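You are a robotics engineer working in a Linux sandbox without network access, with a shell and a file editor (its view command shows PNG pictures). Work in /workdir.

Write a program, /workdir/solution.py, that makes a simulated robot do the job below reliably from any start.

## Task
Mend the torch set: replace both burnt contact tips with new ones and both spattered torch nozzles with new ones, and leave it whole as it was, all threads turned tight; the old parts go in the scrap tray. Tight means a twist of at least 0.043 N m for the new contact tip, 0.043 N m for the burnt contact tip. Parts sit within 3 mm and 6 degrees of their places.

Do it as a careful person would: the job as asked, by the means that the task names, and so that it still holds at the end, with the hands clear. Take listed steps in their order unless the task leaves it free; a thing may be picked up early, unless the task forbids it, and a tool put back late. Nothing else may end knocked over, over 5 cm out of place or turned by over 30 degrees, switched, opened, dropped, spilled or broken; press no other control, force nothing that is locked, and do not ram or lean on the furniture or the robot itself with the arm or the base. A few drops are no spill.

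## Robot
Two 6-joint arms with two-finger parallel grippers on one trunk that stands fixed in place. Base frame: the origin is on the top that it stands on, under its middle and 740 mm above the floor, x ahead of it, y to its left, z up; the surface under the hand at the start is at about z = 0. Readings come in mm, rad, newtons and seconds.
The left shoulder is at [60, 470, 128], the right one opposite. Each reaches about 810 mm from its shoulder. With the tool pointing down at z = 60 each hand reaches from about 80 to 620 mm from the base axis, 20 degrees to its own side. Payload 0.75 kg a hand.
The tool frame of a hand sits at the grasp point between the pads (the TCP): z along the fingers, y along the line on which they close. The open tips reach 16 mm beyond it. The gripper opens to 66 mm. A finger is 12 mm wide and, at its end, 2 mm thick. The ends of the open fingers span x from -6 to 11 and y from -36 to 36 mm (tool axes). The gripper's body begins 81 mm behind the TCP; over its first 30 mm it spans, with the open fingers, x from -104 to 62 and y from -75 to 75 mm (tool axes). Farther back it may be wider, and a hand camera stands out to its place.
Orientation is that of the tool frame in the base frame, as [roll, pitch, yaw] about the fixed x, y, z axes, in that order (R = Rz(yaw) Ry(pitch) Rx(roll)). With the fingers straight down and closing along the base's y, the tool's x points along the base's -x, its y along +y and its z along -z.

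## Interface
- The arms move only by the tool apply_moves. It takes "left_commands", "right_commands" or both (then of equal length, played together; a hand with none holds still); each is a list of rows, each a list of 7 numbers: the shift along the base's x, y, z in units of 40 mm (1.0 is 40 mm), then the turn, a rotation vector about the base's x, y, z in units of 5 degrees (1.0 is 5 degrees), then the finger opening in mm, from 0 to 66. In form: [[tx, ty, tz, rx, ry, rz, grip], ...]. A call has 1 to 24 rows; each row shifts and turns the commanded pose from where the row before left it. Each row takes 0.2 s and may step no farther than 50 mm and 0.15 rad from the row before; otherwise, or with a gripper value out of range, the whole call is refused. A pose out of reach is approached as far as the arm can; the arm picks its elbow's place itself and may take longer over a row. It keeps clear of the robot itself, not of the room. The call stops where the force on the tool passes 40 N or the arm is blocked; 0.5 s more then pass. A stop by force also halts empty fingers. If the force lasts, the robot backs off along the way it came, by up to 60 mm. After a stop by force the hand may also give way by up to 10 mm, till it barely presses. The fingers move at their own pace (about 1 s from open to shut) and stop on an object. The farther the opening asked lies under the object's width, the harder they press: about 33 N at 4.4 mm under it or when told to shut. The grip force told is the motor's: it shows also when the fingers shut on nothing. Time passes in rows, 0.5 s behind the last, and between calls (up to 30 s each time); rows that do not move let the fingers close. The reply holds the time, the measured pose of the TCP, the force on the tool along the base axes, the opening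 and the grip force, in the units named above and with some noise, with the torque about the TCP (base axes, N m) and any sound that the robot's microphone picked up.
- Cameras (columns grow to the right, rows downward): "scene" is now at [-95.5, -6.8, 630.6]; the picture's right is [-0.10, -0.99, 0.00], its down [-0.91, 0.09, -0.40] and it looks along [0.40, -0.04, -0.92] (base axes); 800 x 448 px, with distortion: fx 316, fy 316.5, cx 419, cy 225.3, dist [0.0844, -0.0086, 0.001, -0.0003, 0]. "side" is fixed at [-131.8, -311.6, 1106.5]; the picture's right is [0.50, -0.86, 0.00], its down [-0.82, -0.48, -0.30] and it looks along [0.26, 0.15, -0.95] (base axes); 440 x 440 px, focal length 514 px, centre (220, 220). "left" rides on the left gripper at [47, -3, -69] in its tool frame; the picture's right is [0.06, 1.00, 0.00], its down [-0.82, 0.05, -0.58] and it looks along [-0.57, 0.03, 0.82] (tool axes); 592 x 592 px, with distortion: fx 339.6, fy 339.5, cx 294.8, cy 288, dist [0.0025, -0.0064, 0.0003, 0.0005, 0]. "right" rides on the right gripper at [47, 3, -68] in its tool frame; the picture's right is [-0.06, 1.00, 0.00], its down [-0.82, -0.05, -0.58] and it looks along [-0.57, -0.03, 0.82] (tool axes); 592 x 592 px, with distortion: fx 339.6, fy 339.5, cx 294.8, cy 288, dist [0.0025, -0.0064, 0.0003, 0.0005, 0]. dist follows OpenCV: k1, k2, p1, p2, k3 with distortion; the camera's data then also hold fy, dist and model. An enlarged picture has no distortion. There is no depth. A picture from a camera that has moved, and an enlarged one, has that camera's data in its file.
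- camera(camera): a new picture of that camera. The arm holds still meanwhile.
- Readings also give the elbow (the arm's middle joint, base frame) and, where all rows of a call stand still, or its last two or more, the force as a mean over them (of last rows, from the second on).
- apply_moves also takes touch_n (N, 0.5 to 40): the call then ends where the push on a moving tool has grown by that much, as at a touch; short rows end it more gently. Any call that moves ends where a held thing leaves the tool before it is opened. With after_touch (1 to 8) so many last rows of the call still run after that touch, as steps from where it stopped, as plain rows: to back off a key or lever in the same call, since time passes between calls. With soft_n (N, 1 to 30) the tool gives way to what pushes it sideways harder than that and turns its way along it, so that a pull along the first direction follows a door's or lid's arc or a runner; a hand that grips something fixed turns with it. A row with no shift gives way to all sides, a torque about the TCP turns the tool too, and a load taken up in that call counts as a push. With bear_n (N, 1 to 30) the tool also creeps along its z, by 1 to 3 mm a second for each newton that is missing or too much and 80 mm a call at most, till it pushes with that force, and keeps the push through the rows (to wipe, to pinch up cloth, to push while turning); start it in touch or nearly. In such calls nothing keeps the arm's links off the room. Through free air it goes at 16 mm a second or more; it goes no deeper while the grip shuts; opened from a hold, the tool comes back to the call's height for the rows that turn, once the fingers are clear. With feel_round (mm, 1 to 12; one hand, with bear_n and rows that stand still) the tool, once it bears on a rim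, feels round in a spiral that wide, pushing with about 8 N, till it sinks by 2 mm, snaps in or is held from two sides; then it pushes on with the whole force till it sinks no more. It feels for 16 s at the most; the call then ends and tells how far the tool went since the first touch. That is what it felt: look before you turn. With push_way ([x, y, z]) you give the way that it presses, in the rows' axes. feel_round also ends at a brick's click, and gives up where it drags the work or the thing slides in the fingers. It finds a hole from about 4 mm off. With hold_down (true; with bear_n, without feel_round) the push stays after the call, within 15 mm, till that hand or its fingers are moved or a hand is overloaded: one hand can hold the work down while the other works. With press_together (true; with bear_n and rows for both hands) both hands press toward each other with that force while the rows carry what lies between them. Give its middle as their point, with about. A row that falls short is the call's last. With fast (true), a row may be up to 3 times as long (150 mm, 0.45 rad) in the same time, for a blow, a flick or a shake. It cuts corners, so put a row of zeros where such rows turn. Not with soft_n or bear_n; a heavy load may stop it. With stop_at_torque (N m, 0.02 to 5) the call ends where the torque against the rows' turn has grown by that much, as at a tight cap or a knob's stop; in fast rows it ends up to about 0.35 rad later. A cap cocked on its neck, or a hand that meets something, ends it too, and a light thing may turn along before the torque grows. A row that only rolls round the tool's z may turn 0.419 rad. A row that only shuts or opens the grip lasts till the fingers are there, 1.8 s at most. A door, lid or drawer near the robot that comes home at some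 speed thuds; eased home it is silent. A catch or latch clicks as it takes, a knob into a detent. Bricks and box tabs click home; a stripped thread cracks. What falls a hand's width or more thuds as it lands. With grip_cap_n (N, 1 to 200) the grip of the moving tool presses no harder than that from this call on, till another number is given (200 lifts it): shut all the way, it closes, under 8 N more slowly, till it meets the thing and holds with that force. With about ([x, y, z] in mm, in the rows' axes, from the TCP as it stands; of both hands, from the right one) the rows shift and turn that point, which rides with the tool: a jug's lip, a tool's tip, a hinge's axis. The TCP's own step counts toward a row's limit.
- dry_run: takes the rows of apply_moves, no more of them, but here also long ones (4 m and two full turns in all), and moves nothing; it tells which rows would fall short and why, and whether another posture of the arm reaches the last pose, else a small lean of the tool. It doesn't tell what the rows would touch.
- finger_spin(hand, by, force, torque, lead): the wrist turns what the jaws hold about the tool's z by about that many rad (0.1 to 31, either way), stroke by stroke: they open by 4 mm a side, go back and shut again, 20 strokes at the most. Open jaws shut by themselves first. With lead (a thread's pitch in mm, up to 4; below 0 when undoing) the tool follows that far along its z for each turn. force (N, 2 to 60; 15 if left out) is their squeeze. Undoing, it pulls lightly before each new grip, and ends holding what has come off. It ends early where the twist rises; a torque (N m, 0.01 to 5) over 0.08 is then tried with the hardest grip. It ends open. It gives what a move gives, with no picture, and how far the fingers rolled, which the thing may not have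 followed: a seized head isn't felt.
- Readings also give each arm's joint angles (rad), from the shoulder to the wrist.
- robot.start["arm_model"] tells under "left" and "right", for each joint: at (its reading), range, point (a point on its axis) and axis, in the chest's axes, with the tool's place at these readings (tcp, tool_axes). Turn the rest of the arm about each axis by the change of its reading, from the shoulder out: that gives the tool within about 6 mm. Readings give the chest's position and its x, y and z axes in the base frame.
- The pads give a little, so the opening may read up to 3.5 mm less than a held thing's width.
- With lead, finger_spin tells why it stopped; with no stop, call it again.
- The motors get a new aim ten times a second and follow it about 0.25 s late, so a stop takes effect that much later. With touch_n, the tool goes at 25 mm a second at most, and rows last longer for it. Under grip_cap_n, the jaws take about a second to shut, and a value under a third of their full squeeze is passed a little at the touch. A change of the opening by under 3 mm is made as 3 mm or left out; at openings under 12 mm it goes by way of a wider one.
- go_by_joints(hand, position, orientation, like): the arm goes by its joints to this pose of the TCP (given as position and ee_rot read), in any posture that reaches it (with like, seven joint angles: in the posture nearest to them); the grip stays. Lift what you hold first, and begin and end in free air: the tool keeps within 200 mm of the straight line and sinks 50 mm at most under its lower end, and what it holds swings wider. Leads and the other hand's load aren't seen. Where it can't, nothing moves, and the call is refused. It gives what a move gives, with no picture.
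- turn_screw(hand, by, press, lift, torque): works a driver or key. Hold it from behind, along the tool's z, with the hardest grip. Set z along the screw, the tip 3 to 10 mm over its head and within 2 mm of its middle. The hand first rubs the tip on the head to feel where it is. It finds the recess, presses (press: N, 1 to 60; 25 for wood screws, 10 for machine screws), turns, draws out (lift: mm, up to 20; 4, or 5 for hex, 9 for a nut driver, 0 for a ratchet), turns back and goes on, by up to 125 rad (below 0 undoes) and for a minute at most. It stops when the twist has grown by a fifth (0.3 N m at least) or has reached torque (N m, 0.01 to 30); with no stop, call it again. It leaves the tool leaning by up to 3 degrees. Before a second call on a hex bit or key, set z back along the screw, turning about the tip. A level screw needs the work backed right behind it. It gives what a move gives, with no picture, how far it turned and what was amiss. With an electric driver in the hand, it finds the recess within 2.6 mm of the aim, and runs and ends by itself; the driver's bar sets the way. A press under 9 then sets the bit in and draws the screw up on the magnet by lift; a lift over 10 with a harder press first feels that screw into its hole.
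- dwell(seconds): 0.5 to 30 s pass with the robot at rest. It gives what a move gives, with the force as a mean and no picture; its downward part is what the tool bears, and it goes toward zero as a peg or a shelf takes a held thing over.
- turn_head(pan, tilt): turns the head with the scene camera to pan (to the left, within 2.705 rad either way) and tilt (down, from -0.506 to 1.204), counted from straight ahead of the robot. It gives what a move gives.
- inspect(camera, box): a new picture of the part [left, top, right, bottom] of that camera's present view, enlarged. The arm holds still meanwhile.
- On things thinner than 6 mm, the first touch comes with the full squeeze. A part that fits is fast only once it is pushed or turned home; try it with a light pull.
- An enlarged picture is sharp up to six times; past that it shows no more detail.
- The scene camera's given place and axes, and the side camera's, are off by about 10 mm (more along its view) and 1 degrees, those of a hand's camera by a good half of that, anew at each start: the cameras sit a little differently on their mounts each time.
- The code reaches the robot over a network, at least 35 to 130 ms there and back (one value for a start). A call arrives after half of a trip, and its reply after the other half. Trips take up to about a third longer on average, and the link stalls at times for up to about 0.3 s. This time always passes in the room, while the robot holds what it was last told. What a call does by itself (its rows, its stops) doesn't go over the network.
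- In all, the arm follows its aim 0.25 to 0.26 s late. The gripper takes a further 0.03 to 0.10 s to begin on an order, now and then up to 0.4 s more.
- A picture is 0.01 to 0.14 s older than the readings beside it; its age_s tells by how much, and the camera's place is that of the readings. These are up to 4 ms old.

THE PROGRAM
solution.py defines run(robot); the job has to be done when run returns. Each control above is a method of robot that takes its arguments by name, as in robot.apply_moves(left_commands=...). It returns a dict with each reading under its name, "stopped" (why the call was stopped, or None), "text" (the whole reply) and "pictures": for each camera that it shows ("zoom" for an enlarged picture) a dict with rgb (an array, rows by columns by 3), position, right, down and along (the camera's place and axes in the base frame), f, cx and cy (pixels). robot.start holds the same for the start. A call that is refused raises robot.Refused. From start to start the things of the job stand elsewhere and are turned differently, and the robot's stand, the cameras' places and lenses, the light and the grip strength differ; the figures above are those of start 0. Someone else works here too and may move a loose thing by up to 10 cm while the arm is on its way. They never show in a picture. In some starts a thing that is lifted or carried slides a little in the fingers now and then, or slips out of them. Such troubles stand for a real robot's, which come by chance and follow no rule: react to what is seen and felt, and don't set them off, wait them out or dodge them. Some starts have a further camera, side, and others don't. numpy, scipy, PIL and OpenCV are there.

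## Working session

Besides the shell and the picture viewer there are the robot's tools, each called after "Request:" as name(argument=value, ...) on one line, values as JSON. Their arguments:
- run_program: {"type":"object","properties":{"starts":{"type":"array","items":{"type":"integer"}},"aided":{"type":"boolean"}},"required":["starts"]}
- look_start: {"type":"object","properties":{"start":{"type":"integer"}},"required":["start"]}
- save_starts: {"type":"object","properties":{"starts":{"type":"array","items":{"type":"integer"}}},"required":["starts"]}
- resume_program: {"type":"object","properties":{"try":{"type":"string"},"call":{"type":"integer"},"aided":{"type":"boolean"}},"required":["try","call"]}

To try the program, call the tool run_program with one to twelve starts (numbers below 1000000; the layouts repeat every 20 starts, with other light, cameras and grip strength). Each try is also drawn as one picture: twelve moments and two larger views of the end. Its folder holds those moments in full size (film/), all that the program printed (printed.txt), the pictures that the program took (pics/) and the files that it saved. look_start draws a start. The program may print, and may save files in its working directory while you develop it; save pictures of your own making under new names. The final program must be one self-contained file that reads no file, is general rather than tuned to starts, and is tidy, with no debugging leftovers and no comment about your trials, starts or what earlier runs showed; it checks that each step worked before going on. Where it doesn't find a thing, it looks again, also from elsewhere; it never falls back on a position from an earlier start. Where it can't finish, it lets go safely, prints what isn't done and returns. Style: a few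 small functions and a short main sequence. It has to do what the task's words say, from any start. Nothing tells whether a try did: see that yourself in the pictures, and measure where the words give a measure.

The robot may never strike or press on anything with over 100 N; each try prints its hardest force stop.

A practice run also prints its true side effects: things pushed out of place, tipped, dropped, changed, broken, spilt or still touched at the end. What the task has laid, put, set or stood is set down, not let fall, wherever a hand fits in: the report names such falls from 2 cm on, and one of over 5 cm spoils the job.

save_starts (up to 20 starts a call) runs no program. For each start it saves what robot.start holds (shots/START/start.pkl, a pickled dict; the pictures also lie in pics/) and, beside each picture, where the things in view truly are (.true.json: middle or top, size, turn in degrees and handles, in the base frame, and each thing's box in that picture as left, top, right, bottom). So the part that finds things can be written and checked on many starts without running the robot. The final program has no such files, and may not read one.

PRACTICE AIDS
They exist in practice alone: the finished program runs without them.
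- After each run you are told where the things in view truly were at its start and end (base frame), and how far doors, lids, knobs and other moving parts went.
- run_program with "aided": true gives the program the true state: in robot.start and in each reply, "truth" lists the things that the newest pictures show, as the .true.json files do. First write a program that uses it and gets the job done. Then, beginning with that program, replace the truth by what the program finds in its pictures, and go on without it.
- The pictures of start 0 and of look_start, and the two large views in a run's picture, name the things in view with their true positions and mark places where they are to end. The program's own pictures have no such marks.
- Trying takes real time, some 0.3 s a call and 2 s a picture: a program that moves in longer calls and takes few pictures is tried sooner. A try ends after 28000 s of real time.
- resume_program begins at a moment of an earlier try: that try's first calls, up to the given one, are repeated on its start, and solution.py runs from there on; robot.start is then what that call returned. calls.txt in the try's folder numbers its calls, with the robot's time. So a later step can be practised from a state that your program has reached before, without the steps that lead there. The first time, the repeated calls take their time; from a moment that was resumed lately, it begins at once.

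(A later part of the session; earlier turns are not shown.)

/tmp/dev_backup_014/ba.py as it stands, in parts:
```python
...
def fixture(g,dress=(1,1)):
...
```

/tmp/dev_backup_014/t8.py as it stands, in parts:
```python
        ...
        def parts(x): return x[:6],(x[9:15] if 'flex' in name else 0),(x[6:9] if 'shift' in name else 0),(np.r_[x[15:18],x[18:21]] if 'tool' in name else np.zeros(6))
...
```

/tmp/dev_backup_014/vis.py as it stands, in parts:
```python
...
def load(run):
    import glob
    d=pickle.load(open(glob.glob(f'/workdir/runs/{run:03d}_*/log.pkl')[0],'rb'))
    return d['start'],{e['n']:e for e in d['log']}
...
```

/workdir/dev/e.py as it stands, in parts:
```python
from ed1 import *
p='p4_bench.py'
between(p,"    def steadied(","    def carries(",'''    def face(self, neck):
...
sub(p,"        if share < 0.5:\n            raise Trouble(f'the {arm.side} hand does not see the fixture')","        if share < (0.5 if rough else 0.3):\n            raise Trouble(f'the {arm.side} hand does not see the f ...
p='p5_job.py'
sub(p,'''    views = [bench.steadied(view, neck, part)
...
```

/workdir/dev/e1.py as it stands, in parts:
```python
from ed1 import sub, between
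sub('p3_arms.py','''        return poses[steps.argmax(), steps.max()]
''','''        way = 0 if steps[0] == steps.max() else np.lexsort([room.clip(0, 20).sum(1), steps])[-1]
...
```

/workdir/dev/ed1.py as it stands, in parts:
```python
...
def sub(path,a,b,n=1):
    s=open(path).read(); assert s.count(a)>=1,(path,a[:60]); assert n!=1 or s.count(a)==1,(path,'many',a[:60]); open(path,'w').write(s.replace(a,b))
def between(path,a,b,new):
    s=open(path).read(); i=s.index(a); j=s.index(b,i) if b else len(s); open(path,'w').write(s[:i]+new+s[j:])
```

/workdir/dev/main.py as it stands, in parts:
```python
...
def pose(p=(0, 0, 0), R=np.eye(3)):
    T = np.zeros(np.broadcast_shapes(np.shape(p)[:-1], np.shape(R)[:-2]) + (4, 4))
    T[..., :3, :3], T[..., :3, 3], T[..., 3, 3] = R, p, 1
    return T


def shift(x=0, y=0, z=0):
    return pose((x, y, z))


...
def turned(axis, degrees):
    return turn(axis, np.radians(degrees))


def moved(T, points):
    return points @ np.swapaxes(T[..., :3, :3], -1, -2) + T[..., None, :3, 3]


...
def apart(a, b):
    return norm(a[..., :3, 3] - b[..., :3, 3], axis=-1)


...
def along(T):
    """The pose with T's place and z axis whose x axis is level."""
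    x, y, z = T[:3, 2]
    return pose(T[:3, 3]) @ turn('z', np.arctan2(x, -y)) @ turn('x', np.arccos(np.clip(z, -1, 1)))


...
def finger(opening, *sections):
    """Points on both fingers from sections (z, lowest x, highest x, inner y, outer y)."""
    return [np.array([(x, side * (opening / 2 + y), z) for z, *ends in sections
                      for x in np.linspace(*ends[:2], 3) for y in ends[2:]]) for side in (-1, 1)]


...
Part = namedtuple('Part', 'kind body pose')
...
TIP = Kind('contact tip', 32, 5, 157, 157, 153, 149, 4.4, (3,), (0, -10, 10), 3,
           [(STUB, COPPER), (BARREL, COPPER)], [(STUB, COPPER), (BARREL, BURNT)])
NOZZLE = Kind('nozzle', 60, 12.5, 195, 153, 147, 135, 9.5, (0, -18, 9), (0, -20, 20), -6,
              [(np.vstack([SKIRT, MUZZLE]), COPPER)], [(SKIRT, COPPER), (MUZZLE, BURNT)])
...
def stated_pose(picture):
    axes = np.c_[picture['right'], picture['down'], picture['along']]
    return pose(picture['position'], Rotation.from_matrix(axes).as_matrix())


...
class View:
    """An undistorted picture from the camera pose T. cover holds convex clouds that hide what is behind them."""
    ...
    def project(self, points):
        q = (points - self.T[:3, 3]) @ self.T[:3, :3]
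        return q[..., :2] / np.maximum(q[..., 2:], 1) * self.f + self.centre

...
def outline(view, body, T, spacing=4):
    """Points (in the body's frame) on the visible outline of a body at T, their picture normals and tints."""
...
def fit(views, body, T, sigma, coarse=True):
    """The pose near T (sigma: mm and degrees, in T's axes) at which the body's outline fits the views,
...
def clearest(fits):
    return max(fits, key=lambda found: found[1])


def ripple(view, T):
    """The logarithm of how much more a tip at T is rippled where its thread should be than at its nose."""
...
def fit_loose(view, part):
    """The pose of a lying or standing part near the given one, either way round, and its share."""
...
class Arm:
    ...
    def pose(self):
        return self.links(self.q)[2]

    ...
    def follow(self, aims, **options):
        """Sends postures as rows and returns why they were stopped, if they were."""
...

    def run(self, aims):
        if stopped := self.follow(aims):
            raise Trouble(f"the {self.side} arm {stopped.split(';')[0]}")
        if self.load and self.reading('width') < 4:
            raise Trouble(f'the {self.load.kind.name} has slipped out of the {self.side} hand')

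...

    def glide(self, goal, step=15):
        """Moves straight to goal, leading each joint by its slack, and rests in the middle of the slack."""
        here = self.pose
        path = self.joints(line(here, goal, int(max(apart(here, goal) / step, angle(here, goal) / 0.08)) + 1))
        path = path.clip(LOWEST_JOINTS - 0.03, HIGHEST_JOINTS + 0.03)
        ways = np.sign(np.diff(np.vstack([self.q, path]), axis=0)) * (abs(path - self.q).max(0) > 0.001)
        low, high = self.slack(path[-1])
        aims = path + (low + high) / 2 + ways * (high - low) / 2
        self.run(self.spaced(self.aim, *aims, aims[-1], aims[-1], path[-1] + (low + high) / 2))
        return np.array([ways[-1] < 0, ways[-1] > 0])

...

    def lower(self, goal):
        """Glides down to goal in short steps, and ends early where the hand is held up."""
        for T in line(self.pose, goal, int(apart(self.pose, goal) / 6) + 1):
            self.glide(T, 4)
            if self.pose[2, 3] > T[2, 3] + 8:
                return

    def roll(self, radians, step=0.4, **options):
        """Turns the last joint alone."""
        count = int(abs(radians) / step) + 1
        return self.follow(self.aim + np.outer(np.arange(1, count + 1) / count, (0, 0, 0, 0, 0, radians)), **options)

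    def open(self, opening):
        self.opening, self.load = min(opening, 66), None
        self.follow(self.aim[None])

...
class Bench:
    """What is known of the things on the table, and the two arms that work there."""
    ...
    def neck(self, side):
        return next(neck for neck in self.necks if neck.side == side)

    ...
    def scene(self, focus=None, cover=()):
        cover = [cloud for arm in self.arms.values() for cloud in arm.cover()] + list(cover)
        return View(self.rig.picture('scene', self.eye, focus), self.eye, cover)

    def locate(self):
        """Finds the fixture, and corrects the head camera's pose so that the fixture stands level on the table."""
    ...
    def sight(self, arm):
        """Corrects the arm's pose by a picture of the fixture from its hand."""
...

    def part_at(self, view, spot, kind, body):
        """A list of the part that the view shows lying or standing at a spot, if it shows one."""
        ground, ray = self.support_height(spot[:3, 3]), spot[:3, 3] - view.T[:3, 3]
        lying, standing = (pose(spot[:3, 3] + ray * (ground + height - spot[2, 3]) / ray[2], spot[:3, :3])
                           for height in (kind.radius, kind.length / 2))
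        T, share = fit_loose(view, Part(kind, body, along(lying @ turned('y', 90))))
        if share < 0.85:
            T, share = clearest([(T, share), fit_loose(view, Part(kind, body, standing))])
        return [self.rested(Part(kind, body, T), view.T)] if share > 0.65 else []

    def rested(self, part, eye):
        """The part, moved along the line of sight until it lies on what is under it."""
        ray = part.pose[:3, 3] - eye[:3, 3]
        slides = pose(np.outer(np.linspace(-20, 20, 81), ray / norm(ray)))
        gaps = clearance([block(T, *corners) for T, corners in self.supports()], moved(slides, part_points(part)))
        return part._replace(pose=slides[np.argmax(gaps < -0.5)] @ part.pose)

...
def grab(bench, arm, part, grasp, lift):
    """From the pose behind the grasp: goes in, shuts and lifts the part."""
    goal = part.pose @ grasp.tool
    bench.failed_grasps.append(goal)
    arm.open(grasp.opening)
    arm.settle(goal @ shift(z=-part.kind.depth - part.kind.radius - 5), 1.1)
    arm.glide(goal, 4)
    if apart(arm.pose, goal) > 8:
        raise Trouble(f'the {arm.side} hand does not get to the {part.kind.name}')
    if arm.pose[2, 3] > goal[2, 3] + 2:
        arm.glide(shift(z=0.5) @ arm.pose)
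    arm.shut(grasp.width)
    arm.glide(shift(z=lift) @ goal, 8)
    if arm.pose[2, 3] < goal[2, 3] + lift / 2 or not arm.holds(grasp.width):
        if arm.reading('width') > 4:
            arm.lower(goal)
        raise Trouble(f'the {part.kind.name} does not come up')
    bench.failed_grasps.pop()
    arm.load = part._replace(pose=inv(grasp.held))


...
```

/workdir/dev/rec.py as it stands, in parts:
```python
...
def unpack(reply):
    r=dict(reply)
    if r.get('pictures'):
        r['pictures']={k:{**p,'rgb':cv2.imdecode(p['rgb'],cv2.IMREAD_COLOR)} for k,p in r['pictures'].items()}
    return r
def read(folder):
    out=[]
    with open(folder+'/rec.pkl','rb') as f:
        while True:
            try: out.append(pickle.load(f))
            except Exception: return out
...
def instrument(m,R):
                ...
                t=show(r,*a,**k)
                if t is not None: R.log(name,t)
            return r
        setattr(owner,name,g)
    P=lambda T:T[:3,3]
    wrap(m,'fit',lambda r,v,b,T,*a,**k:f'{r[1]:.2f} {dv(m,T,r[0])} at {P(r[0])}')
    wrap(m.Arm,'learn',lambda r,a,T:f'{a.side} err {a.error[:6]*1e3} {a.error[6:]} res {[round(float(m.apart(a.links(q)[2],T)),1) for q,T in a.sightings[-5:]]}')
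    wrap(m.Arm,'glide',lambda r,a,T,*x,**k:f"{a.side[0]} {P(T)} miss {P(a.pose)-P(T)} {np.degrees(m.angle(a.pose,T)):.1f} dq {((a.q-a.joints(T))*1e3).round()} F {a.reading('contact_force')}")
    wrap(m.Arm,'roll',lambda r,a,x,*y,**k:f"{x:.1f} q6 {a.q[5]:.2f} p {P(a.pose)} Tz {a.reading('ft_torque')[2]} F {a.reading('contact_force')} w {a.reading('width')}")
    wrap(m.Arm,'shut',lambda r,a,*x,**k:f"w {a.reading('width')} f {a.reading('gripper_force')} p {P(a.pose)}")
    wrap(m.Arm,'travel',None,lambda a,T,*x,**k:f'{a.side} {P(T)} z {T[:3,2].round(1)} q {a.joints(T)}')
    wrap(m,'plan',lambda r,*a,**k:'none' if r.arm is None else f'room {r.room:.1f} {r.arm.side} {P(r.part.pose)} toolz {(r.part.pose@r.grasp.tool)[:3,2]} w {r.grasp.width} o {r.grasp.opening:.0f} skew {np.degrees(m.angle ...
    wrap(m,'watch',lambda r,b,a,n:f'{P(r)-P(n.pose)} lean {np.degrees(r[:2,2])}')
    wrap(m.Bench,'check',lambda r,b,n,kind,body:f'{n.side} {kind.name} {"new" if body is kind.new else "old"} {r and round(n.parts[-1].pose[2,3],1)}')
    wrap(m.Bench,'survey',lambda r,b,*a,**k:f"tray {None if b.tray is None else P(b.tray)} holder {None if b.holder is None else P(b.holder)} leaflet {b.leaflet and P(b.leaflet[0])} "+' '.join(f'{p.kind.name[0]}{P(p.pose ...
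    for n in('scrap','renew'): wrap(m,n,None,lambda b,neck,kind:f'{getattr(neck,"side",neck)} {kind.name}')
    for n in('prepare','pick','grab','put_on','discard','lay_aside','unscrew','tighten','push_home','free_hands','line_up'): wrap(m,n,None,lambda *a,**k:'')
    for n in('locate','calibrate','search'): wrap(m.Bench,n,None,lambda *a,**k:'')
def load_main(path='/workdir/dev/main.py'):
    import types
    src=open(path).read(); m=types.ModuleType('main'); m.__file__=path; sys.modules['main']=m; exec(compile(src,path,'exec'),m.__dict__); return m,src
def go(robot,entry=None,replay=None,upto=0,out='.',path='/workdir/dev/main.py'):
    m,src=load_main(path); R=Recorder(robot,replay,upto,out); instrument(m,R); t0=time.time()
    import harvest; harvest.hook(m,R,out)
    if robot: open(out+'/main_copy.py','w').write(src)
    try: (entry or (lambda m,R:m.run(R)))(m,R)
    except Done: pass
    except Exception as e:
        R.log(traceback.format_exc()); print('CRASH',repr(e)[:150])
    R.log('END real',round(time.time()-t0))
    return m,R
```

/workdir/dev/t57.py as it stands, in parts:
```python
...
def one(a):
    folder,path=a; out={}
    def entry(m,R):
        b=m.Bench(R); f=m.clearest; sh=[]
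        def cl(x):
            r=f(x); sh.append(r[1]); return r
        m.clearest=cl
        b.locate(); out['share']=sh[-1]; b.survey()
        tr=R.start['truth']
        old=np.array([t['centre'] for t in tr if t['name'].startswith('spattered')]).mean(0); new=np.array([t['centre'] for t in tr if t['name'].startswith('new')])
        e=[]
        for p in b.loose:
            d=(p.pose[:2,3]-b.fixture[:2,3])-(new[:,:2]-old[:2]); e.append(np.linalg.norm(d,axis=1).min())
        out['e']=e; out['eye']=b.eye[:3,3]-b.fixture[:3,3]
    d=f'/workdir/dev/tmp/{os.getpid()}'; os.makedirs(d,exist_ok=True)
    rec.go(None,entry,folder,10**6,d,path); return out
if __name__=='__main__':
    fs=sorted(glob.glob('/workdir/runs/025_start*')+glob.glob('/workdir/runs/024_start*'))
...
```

View /workdir/dev/m.png

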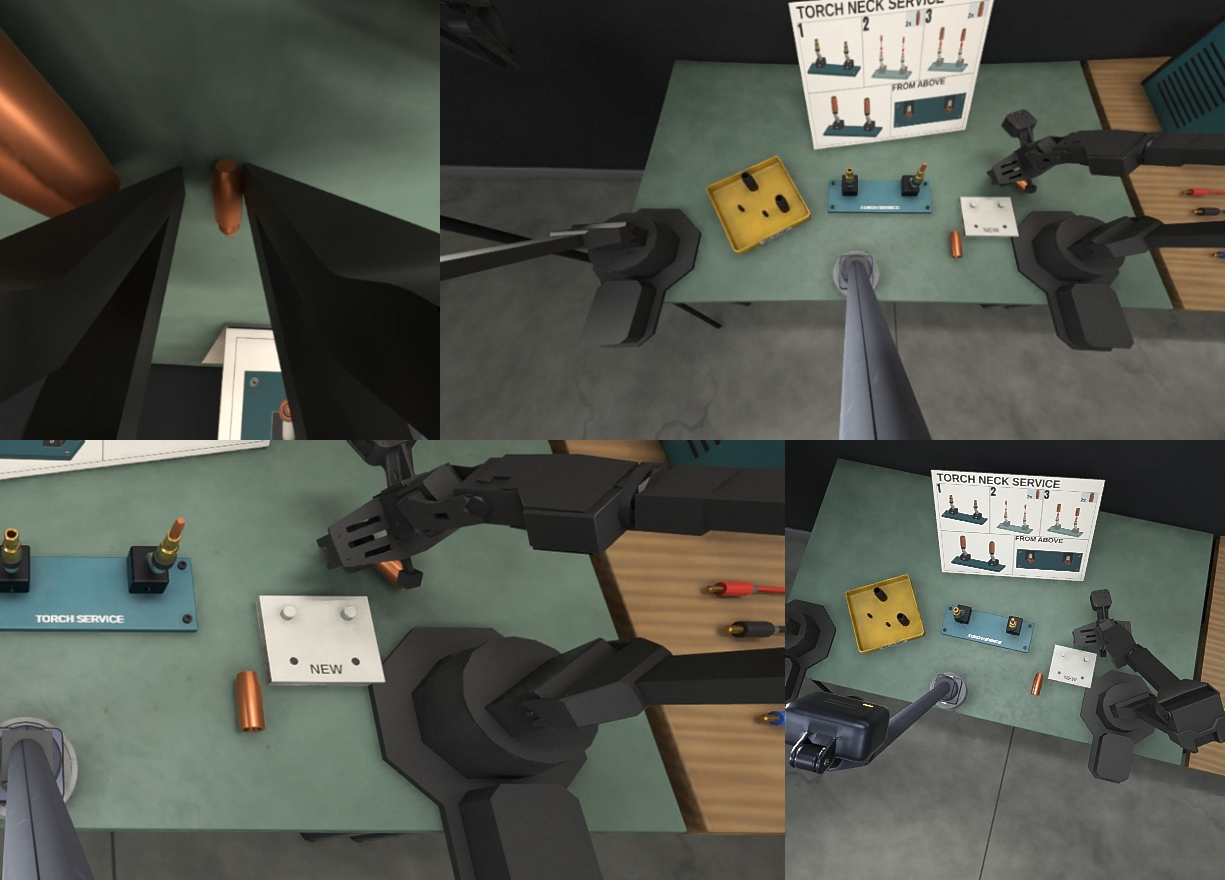

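Request:
resume_program(try="runs/030_start308", call=419, aided=true)

```text
start 308: the program ran to its end; ended at 629 s after 4 calls; force stops 1, the hardest at 46 N; side effects: none; picture: runs/033_start308/film.png
truly, at the start (base frame, mm): new contact tip middle [259.0, -353.0, 5.0], turned 22.0 degrees; new torch nozzle middle [75.0, -234.0, 13.0], turned 89.0 degrees; new contact tip middle [98.0, -179.0, 5.0], turned -86.0 degrees; new torch nozzle middle [253.0, -392.0, 13.0], turned 164.0 degrees; burnt contact tip middle [197.0, 15.0, 149.0], turned -90.0 degrees; burnt contact tip middle [197.0, -135.0, 149.0], turned -90.0 degrees; spattered torch nozzle middle [197.0, 15.0, 135.0], turned -90.0 degrees; spattered torch nozzle middle [197.0, -135.0, 135.0], turned -90.0 degrees; scrap tray top [176.0, 237.0, 4.0], turned -60.0 degrees; tripod work light middle [149.0, 856.0, -40.0], turned 90.0 degrees; scrap tray middle [176.0, 237.0, 15.0], turned -60.0 degrees; torch neck leaflet middle [469.0, -80.0, 133.0], turned -81.0 degrees
truly, at the end (base frame, mm): new contact tip middle [260.0, -353.0, 5.0], turned 110.0 degrees; new torch nozzle middle [75.0, -234.0, 13.0], turned 89.0 degrees; new contact tip middle [197.0, -135.0, 149.0], turned -21.0 degrees; new torch nozzle middle [239.0, -413.0, 12.0], turned 128.0 degrees; burnt contact tip middle [160.0, 278.0, 20.0], turned 160.0 degrees; burnt contact tip middle [146.0, 219.0, 20.0], turned 5.0 degrees; spattered torch nozzle middle [167.0, 177.0, 34.0], turned -1.0 degrees; spattered torch nozzle middle [225.0, 261.0, 34.0], turned -116.0 degrees; scrap tray top [176.0, 237.0, 4.0], turned -60.0 degrees; torch neck leaflet middle [469.0, -80.0, 133.0], turned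 -81.0 degrees; tripod work light middle [149.0, 856.0, -40.0], turned 90.0 degrees; scrap tray middle [176.0, 237.0, 15.0], turned -60.0 degrees
time 628.3
right_position [252.9, -356.0, 30.9]
right_ee_rot [3.141, 0.29, -2.77]
right_contact_force [1.8, 1.4, 1.0]
right_ft_torque [-0.06, 0.03, 0.01]
right_width 19.4
right_joint angles [0.588, -0.354, 0.0, 2.691, -0.122, 0.525, 0.314]
right_elbow [19.9, -496.9, 430.0]
stopped None
```

```bash
cd /workdir/dev; cat > t61.py <<'E'
import rec,sys,json,glob,os,pickle,numpy as np,cv2
from scipy.spatial.transform import Rotation
m,_=rec.load_main()
d='/workdir/runs/030_start308/pics/'
def pic(n):
    f=glob.glob(d+f'{n:03d}_*.png')[0]; p=json.load(open(f[:-3]+'json')); p['rgb']=cv2.imread(f)[...,::-1].copy(); return p
start=rec.unpack(rec.read('/workdir/runs/031_start308')[0][2])
class R: pass
R.start=start
b=m.Bench(R); queue=[]
b.rig.call=lambda *a,**k:None
def picture(*a,**k): return pic(queue.pop(0))
b.rig.picture=picture
b.park=lambda *a:None
arm=b.arms['right']
T0=m.pose(start['right_position'],Rotation.from_euler('xyz',start['right_ee_rot']).as_matrix())
nominal=m.inv(T0)@m.stated_pose(start['pictures']['right'])
def at(n,w):
    T=m.stated_pose(pic(n))@m.inv(nominal)
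    b.rig.readings.update({'right_position':T[:3,3],'right_ee_rot':Rotation.from_matrix(T[:3,:3]).as_euler('xyz'),'right_width':w}); return T
queue+=[5,6]; b.locate(); print('fixture',b.fixture[:3,3])
b.arms['left'].cover=lambda:[]
at(39,65.9); p=pic(39)
view=m.View(p,m.inv(arm.pose)@m.stated_pose(p))
fingers=[(c,m.DARK) for c in m.finger(65.9,m.FINGER_END,m.FINGER_MIDDLE)]; roots=[(c,m.OTHER) for c in m.finger(65.9,m.FINGER_MIDDLE,m.FINGER_ROOT)]
T,s=m.fit([view],fingers+roots,np.eye(4),(7,7,7,.6,.6,.6)); arm.mount=m.inv(T)@view.T
for n in (40,45,50): at(n,65.9); queue[:]=[n]; b.sight(arm)
for n in b.necks: n.parts.pop()
at(154,65.9); queue[:]=[154]; b.sight(arm)
for n in b.necks: n.parts[:]=[]
b.neck('right').parts.append(m.Part(m.TIP,m.TIP.new,b.neck('right').pose@m.shift(z=153)))
at(367,65.9); queue[:]=[367]; b.sight(arm)
print('err',arm.error[:6]*1e3,arm.error[6:])
part=m.Part(m.TIP,m.TIP.new,m.along(m.pose((266.3,-367.9,5),np.outer((-.95,-.31,0),(0,0,1)))))
ims=[]
for n in (424,458,489):
    T=at(n,36); queue[:]=[n]; v=arm.view()
    F,s=m.fit_loose(v,part)
    print(n,'read',T[:3,3],'est',arm.pose[:3,3],'fit',F[:3,3],F[:3,2].round(2),round(s,2),'in tool',(m.inv(arm.pose)@F)[:3,3])
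    for deg in (0,180):
        G,s=m.fit([v],part.body,part.pose@m.turned('y',deg),(5,2.5,6,5,8,0)); print('   ',deg,G[:3,3],G[:3,2].round(2),round(s,2),round(m.ripple(v,G),2))
    im=np.uint8(v.rgb[...,::-1]).copy(); pts,_,_=m.outline(v,part.body,F)
    for u in v.project(m.moved(F,pts)): cv2.circle(im,tuple(np.int32(u+.5)),1,(0,255,0),-1)
    ims.append(cv2.resize(im[150:450,150:450],(420,420)))
cv2.imwrite('m.png',np.hstack(ims))
E
python3 t61.py
```

```text
fixture [206. -75.  -0.]
err [ -4.   -2.5   2.  -11.1  -8.7  -0.5] [  5.8 -13.7  -0.5]
424 read [ 258.8 -350.8   60.6] est [ 267.  -366.3   60.2] fit [ 267.1 -367.7    4.2] [-0.9 -0.4 -0. ] 0.9 in tool [-0.3 -1.5 56. ]
    0 [ 267.1 -367.7    4.2] [-0.9 -0.4 -0. ] 0.9 1.73
    180 [ 267.2 -367.7    3.9] [ 0.9  0.4 -0. ] 0.68 -1.76
458 read [ 242.3 -362.1   55.6] est [ 250.4 -377.    55.5] fit [ 267.8 -367.9    3.5] [-0.9 -0.4 -0. ] 0.99 in tool [-8.6  4.3 54.8]
    0 [ 267.8 -367.9    3.5] [-0.9 -0.4 -0. ] 0.99 0.55
    180 [ 267.9 -367.9    3.2] [0.9 0.4 0. ] 0.81 -0.52
489 read [ 260.8 -353.7   57.1] est [ 269.  -369.3   56.6] fit [ 269.4 -368.     2.1] [-0.9 -0.4 -0. ] 0.97 in tool [-4.5  0.2 54.3]
    0 [ 269.4 -368.     2.1] [-0.9 -0.4 -0. ] 0.97 1.79
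    180 [ 269.3 -368.     2.4] [0.9 0.4 0. ] 0.74 -1.77
```

View /workdir/dev/m.png

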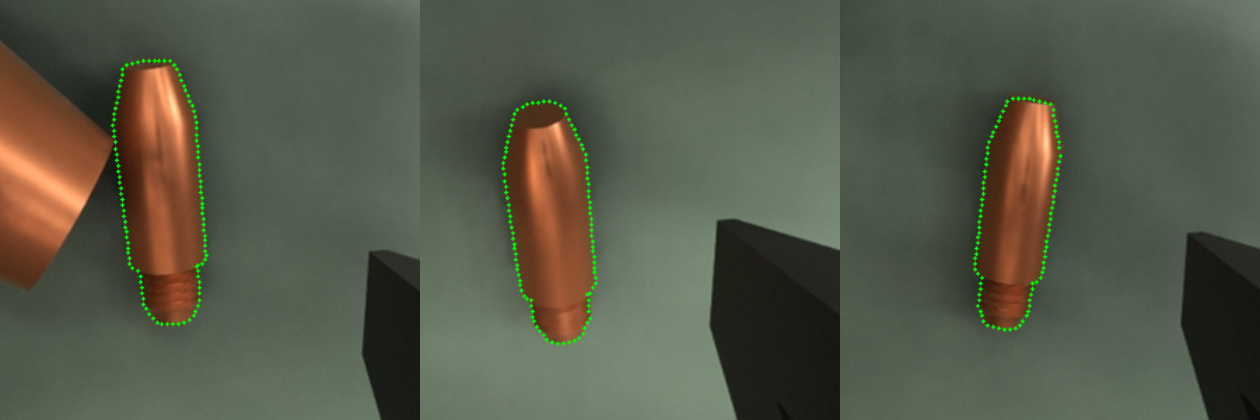

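```bash
cat > /workdir/solution.py <<'E'
import numpy as np
from scipy.spatial.transform import Rotation
def run(robot):
    s = robot.start
    z = Rotation.from_euler('xyz', s['right_ee_rot']).as_matrix()[:,2]
    for k in range(16):
        r = robot.apply_moves(right_commands=[[*(z*1.5/40),0,0,0,20]])
        print(1.5*(k+1), r['right_position'], r['right_contact_force'], r['right_ft_torque'], np.delete(r['right_joint angles'],2), r['stopped'])
        if r['stopped']: break
    robot.camera(camera='right')
E
```

```text
(no output)
```

Request:
resume_program(try="runs/030_start308", call=419, aided=true)

```text
start 308: the program ran to its end; ended at 639 s after 14 calls; force stops 1, the hardest at 45 N; side effects: none; picture: runs/034_start308/film.png
truly, at the start (base frame, mm): new contact tip middle [259.0, -353.0, 5.0], turned 22.0 degrees; new torch nozzle middle [75.0, -234.0, 13.0], turned 89.0 degrees; new contact tip middle [98.0, -179.0, 5.0], turned -86.0 degrees; new torch nozzle middle [253.0, -392.0, 13.0], turned 164.0 degrees; burnt contact tip middle [197.0, 15.0, 149.0], turned -90.0 degrees; burnt contact tip middle [197.0, -135.0, 149.0], turned -90.0 degrees; spattered torch nozzle middle [197.0, 15.0, 135.0], turned -90.0 degrees; spattered torch nozzle middle [197.0, -135.0, 135.0], turned -90.0 degrees; scrap tray top [176.0, 237.0, 4.0], turned -60.0 degrees; tripod work light middle [149.0, 856.0, -40.0], turned 90.0 degrees; scrap tray middle [176.0, 237.0, 15.0], turned -60.0 degrees; torch neck leaflet middle [469.0, -80.0, 133.0], turned -81.0 degrees
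truly, at the end (base frame, mm): new contact tip middle [260.0, -353.0, 5.0], turned 110.0 degrees; new torch nozzle middle [75.0, -234.0, 13.0], turned 89.0 degrees; new contact tip middle [197.0, -135.0, 149.0], turned -21.0 degrees; new torch nozzle middle [239.0, -413.0, 12.0], turned 128.0 degrees; burnt contact tip middle [160.0, 278.0, 20.0], turned 160.0 degrees; burnt contact tip middle [146.0, 219.0, 20.0], turned 5.0 degrees; spattered torch nozzle middle [167.0, 177.0, 34.0], turned -1.0 degrees; spattered torch nozzle middle [225.0, 261.0, 34.0], turned -116.0 degrees; scrap tray top [176.0, 237.0, 4.0], turned -60.0 degrees; torch neck leaflet middle [469.0, -80.0, 133.0], turned -81.0 degrees; tripod work light middle [149.0, 856.0, -40.0], turned 90.0 degrees; scrap tray middle [176.0, 237.0, 15.0], turned -60.0 degrees
1.5 [253.3, -355.8, 30.4] [-0.7, -0.1, 0.8] [0.04, 0.0, -0.01] [ 0.588 -0.354  2.693 -0.124  0.517  0.318] None
3.0 [253.6, -356.7, 28.4] [-1.6, -1.0, 1.9] [-0.08, 0.07, -0.02] [ 0.583 -0.346  2.693 -0.124  0.513  0.314] None
4.5 [254.4, -356.0, 27.2] [-0.1, 0.5, 0.9] [-0.09, 0.04, -0.02] [ 0.583 -0.337  2.695 -0.124  0.504  0.314] None
6.0 [254.6, -355.9, 25.8] [-0.8, 1.0, 1.5] [-0.02, 0.08, 0.03] [ 0.583 -0.328  2.695 -0.124  0.497  0.314] None
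7.5 [255.8, -355.1, 24.8] [-0.2, -0.1, 1.6] [-0.02, 0.09, -0.01] [ 0.583 -0.321  2.695 -0.126  0.485  0.316] None
9.0 [256.0, -354.7, 22.6] [0.1, 0.2, 2.1] [-0.05, 0.08, -0.03] [ 0.583 -0.312  2.695 -0.127  0.476  0.318] None
10.5 [256.1, -354.6, 21.9] [-0.2, 0.2, 1.6] [-0.03, 0.08, -0.01] [ 0.583 -0.307  2.695 -0.129  0.471  0.319] None
12.0 [257.1, -354.2, 20.7] [-0.3, 0.0, 1.9] [-0.03, 0.07, 0.0] [ 0.583 -0.298  2.697 -0.133  0.461  0.321] None
13.5 [258.0, -354.5, 19.2] [0.7, 1.1, 2.0] [-0.03, 0.07, -0.04] [ 0.578 -0.293  2.697 -0.133  0.454  0.321] None
15.0 [258.3, -354.6, 18.0] [-0.5, -0.1, 4.2] [-0.05, 0.14, -0.01] [ 0.578 -0.286  2.697 -0.134  0.447  0.323] None
16.5 [258.3, -354.5, 17.9] [-6.7, -3.9, 15.9] [0.02, 0.32, 0.06] [ 0.578 -0.286  2.698 -0.134  0.445  0.323] None
18.0 [258.3, -354.5, 17.8] [-10.7, -6.2, 26.1] [0.03, 0.52, 0.09] [ 0.578 -0.286  2.698 -0.136  0.443  0.325] None
19.5 [258.3, -354.5, 17.9] [-1.8, -1.1, 10.5] [0.02, 0.21, 0.06] [ 0.578 -0.288  2.7   -0.134  0.443  0.321] stopped in row 1 (right hand): the force on the tool passed its limit at 45 N (the readings are from after the stop); the commanded pose is now the measured one
```

```bash
cd /workdir/dev; cat > t62.py <<'E'
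import re,glob,sys,numpy as np
num=r'\[([^\]]*)\]'
A=lambda s:np.array(s.replace(',',' ').split(),float)
rows=[];low=[]
for run in sys.argv[1:]:
  for f in sorted(glob.glob(f'/workdir/runs/{run}_*/log.txt')):
    L=open(f).read().split('\n'); fitz=None
    for i,l in enumerate(L):
        if '> grab' in l and any('> pick' in x for x in L[max(0,i-14):i]):
            fits=[x for x in L[i-3:i] if ' fit ' in x]
            if not fits: continue
            best=max(fits,key=lambda x:float(x.split('fit ')[1].split()[0])); p=A(re.findall(num,best)[1])
            j=next((k for k in range(i,min(i+14,len(L))) if ' shut ' in L[k]),None)
            if j is None: continue
            g=[x for x in L[i:j] if 'glide' in x]
            gl=min(g,key=lambda x:A(re.findall(num,x)[0])[2]); a=[A(s) for s in re.findall(num,gl)]
            w=float(L[j].split(' w ')[1].split()[0])
            rows.append((w,*p,a[1][2],np.linalg.norm(a[3]),f.split('/')[3]))
        if '> lay_aside' in l or '> discard' in l:
            g=[]
            for x in L[i+1:i+40]:
                if '> survey' in x or '> search' in x: break
                if 'glide' in x: g.append([A(s) for s in re.findall(num,x)])
            if g: low.append((max(np.linalg.norm(a[3]) for a in g),f.split('/')[3],l.split()[0]))
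R=np.array([r[:6] for r in rows])
for nm,sel,z0 in (('tip',(R[:,0]<11)&(R[:,3]<10),5),('nozzle',(R[:,0]>20)&(R[:,0]<27)&(R[:,3]<18),12.5)):
    r=R[sel]; print(nm,len(r),'fit z',np.percentile(r[:,3]-z0,(0,5,25,50,75,95,100)).round(1),'miss',np.percentile(r[:,4],(0,5,25,50,75,95,100)).round(1),'F',np.percentile(r[:,5],(25,50,75,90,95,100)).round(1))
    t=r[:,5]>3; print(' touching',t.sum(),'corr',np.corrcoef(r[t,3],r[t,4])[0,1] if t.sum()>3 else None)
r=R[(R[:,0]<11)&(R[:,3]<10)]
for lo,hi in ((-9,-2),(-2,-1),(-1,0),(0,1),(1,9)):
    s=r[(r[:,3]-5>=lo)&(r[:,3]-5<hi)]
    if len(s): print(lo,hi,len(s),'miss',s[:,4].mean().round(1),'touch',(s[:,5]>3).mean().round(2),'F',s[:,5].mean().round(1))
print(sorted(rows,key=lambda r:-r[5])[:4]); print(np.percentile([l[0] for l in low],(50,90,99,100)),sorted(low)[-4:])
E
python3 t62.py 020 024 025 028 029 031
```

```text
Traceback (most recent call last):
  File "/workdir/dev/t62.py", line 17, in <module>
    w=float(L[j].split(' w ')[1].split()[0])
            ~~~~~~~~~~~~~~~~~^^^
IndexError: list index out of range
```

```bash
cd /workdir/dev; sed -i "s/if ' shut ' in L\[k\])/if ' shut w ' in L[k])/" t62.py; python3 t62.py 020 024 025 028 029 031
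```

```text
Traceback (most recent call last):
  File "/workdir/dev/t62.py", line 24, in <module>
    if g: low.append((max(np.linalg.norm(a[3]) for a in g),f.split('/')[3],l.split()[0]))
                      ~~~^^^^^^^^^^^^^^^^^^^^^^^^^^^^^^^^^
  File "/workdir/dev/t62.py", line 24, in <genexpr>
    if g: low.append((max(np.linalg.norm(a[3]) for a in g),f.split('/')[3],l.split()[0]))
                                         ~^^^
IndexError: list index out of range
```

```bash
cd /workdir/dev; sed -i "s/if 'glide' in x: g.append/if 'glide' in x and ' F ' in x: g.append/; s/if 'glide' in x\]/if 'glide' in x and ' F ' in x]/" t62.py; python3 t62.py 020 024 025 028 029 031
```

```text
tip 136 fit z [-4.3 -2.7 -1.9 -1.2 -0.6  0.6  1.9] miss [-0.6  0.1  1.   1.4  2.   2.6  3.3] F [ 2.1  4.3  8.5 11.7 14.7 19.7]
 touching 85 corr -0.3188821297144259
nozzle 100 fit z [-2.4 -1.7 -1.  -0.6 -0.2  1.4  4.8] miss [-1.7 -0.9 -0.3  0.1  0.6  1.6 13. ] F [1.  1.3 1.7 2.2 2.3 5.4]
 touching 2 corr None
-9 -2 27 miss 2.1 touch 0.93 F 9.9
-2 -1 49 miss 1.4 touch 0.61 F 5.0
-1 0 40 miss 1.4 touch 0.57 F 4.5
0 1 14 miss 1.0 touch 0.36 F 2.5
1 9 6 miss 1.0 touch 0.33 F 4.7
[(8.8, np.float64(176.1), np.float64(-351.7), np.float64(2.5), np.float64(1.9), np.float64(19.662400667263395), '029_start159'), (8.6, np.float64(242.3), np.float64(-300.7), np.float64(2.4), np.float64(2.0), np.float64(18.915337691936667), '028_start156'), (8.6, np.float64(241.3), np.float64(-275.7), np.float64(3.6), np.float64(1.6), np.float64(18.913751610931133), '024_start116'), (8.5, np.float64(239.8), np.float64(-205.7), np.float64(1.0), np.float64(2.5), np.float64(18.130085493455347), '025_start129')]
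[ 2.74310658  6.57001432 20.48944105 22.21418466] [(np.float64(20.119145111062746), '028_start150', '98'), (np.float64(21.396027668705234), '028_start156', '659'), (np.float64(21.491858923787863), '029_start144', '98'), (np.float64(22.214184657556082), '028_start136', '565')]
```

```bash
cd /workdir/dev; cat ed1.py | head -30; mkdir -p bak_v1; cp p[1-5]_*.py bak_v1/; cat > t63.py <<'E'
"""capture range of part_at on the touching pair"""
import rec,sys,json,glob,numpy as np,cv2,time
m,_=rec.load_main()
d='/workdir/runs/030_start308/pics/'
def pic(n):
    f=glob.glob(d+f'{n:03d}_*.png')[0]; p=json.load(open(f[:-3]+'json')); p['rgb']=cv2.imread(f)[...,::-1].copy(); return p
class R: pass
R.start=rec.unpack(rec.read('/workdir/runs/031_start308')[0][2])
b=m.Bench(R); queue=[]
b.rig.call=lambda *a,**k:None
b.rig.picture=lambda *a,**k:pic(queue.pop(0))
b.park=lambda *a:None
for arm in b.arms.values(): arm.cover=lambda:[]
queue+=[5,6]; b.locate()
queue[:]=[416]; v=b.scene(); t0=time.time()
for dy in (-10,0,10,15,20,25,30):
    row=''
    for dx in (0,5):
      for a in (-40,-30,-20,0,20,30,40):
        spot=m.shift(260.5+dx,-407.7+dy,15.5)@m.turned('z',74+a)
        r=b.part_at(v,spot,m.NOZZLE,m.NOZZLE.new)
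        row+='.' if not r else '#' if np.linalg.norm(r[0].pose[:3,3]-(260.5,-407.7,12.4))<3 and r[0].pose[1,2]>.9 else 'X'
      row+=' '
    print(dy,row)
print(time.time()-t0)
E
python3 t63.py
```

```text
import re
def sub(path,a,b,n=1):
    s=open(path).read(); assert s.count(a)>=1,(path,a[:60]); assert n!=1 or s.count(a)==1,(path,'many',a[:60]); open(path,'w').write(s.replace(a,b))
def between(path,a,b,new):
    s=open(path).read(); i=s.index(a); j=s.index(b,i) if b else len(s); open(path,'w').write(s[:i]+new+s[j:])
-10 ####### X###### 
0 ####### ####### 
10 ####### ####### 
15 ####### ######. 
20 #####.. ######. 
25 #####X. ##.#... 
30 X.###.. ##.#... 
9.235500574111938
```

```bash
cd /workdir/dev; python3 - <<'E'
from ed1 import sub, between
sub('p4_bench.py','''        T, share = fit_loose(view, Part(kind, body, along(lying @ turned('y', 90))))
        if share < 0.85:
            T, share = clearest([(T, share), fit_loose(view, Part(kind, body, standing))])
''','''        T, share = fit_loose(view, Part(kind, body, along(lying @ turned('y', 90))))
        for guess in standing, *(along(lying @ shift(x=x * kind.length) @ turned('y', 90)) for x in (-0.25, 0.25)):
            if share < 0.85:
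                T, share = clearest([(T, share), fit_loose(view, Part(kind, body, guess))])
''')
sub('p3_arms.py','''    def run(self, aims):
        if stopped := self.follow(aims):
''','''    def run(self, aims, **options):
        """Follows postures. A stop is a trouble, unless a touch is looked for."""
        if (stopped := self.follow(aims, **options)) and 'touch_n' not in options:
''')
sub('p3_arms.py','def glide(self, goal, step=15):','def glide(self, goal, step=15, **options):')
sub('p3_arms.py','path[-1] + (low + high) / 2))\n','path[-1] + (low + high) / 2), **options)\n')
between('p3_arms.py','    def lower(self, goal):','    def roll(','''    def creep(self, goal):
        """Glides slowly to goal, and ends early where the hand is held up."""
        for _ in range(4):
            start = self.pose
            self.glide(goal, 1.6, touch_n=10)
            if min(apart(self.pose, goal), apart(self.pose, start)) < 5:
                return

''')
sub('p5_job.py','    arm.glide(goal, 4)\n','    arm.creep(goal)\n')
sub('p5_job.py','arm.lower(','arm.creep(',2)
E
grep -n "lower\|creep" p*_*.py; sh build.sh; python3 t63.py; cat > t64.py <<'E'
"""new part_at against the recorded one"""
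import rec,sys,glob,numpy as np,multiprocessing as mp,os
def one(folder):
    out=[]
    def entry(m,R):
        src=open('/workdir/dev/main.py').read(); i=src.index('    def part_at'); j=src.index('    def rested')
        ns=dict(m.__dict__); exec('class X:\n'+src[i:j],ns); old=m.Bench.part_at
        def both(b,view,spot,kind,body):
            a=old(b,view,spot,kind,body); n=ns['X'].part_at(b,view,spot,kind,body)
            same=len(a)==len(n) and (not a or (m.apart(a[0].pose,n[0].pose)<2 and a[0].pose[:3,2]@n[0].pose[:3,2]>.95))
            out.append((same,len(a),folder[-12:],R.n,kind.name,body is kind.new,spot[:3,3].round(),[(p.pose[:3,3].round(),p.pose[:3,2].round(1)) for p in a],[(p.pose[:3,3].round(),p.pose[:3,2].round(1)) for p in n]))
            return a
        m.Bench.part_at=both; m.run(R)
    t=f'/workdir/dev/tmp/{os.getpid()}'; os.makedirs(t,exist_ok=True)
    sys.stdout=open(os.devnull,'w')
    rec.go(None,entry,folder,10**6,t,folder+'/main_copy.py')
    return out
if __name__=='__main__':
    fs=[f for r in sys.argv[1:] for f in sorted(glob.glob(f'/workdir/runs/{r}_*'))]
    with mp.Pool(os.cpu_count()) as p: res=sum(p.map(one,fs,1),[])
    print(len(res),'calls,',sum(r[1]==0 for r in res),'empty')
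    for r in res:
        if not r[0]: print(*r[2:])
E
nproc; OMP_NUM_THREADS=1 timeout 560 python3 t64.py 028 029
```

```text
p3_arms.py:218:    def creep(self, goal):
p5_job.py:97:    arm.creep(goal)
p5_job.py:106:            arm.creep(goal)
p5_job.py:147:    arm.creep(shift(z=-0.5) @ place @ inv(arm.load.pose))
p5_job.py:250:    """Lines the load up over the neck, lowers it until it rests there and lets go."""
-10 ####### ####### 
0 ####### ####### 
10 ####### ####### 
15 ####### ####### 
20 ####### ####### 
25 ######. ####### 
30 ######. ######. 
11.180689573287964
2
```

```bash
cd /workdir/dev; printf "import sys\nsys.path.insert(0,'/workdir/dev')\nimport rec\ndef run(robot):\n    rec.go(robot)\n" > /workdir/solution.py; sed -i "s/wrap(m.Arm,'roll'/wrap(m.Arm,'creep',lambda r,a,T:f\"{a.side[0]} miss {P(a.pose)-P(T)} F {a.reading('contact_force')}\")\n    wrap(m.Arm,'roll'/" rec.py; grep -n "creep" rec.py | cut -c1-120; (OMP_NUM_THREADS=1 OPENBLAS_NUM_THREADS=1 nohup nice python3 t64.py 028 029 027 > t64.out 2>&1 &)
```

```text
76:    wrap(m.Arm,'creep',lambda r,a,T:f"{a.side[0]} miss {P(a.pose)-P(T)} F {a.reading('contact_force')}")
```

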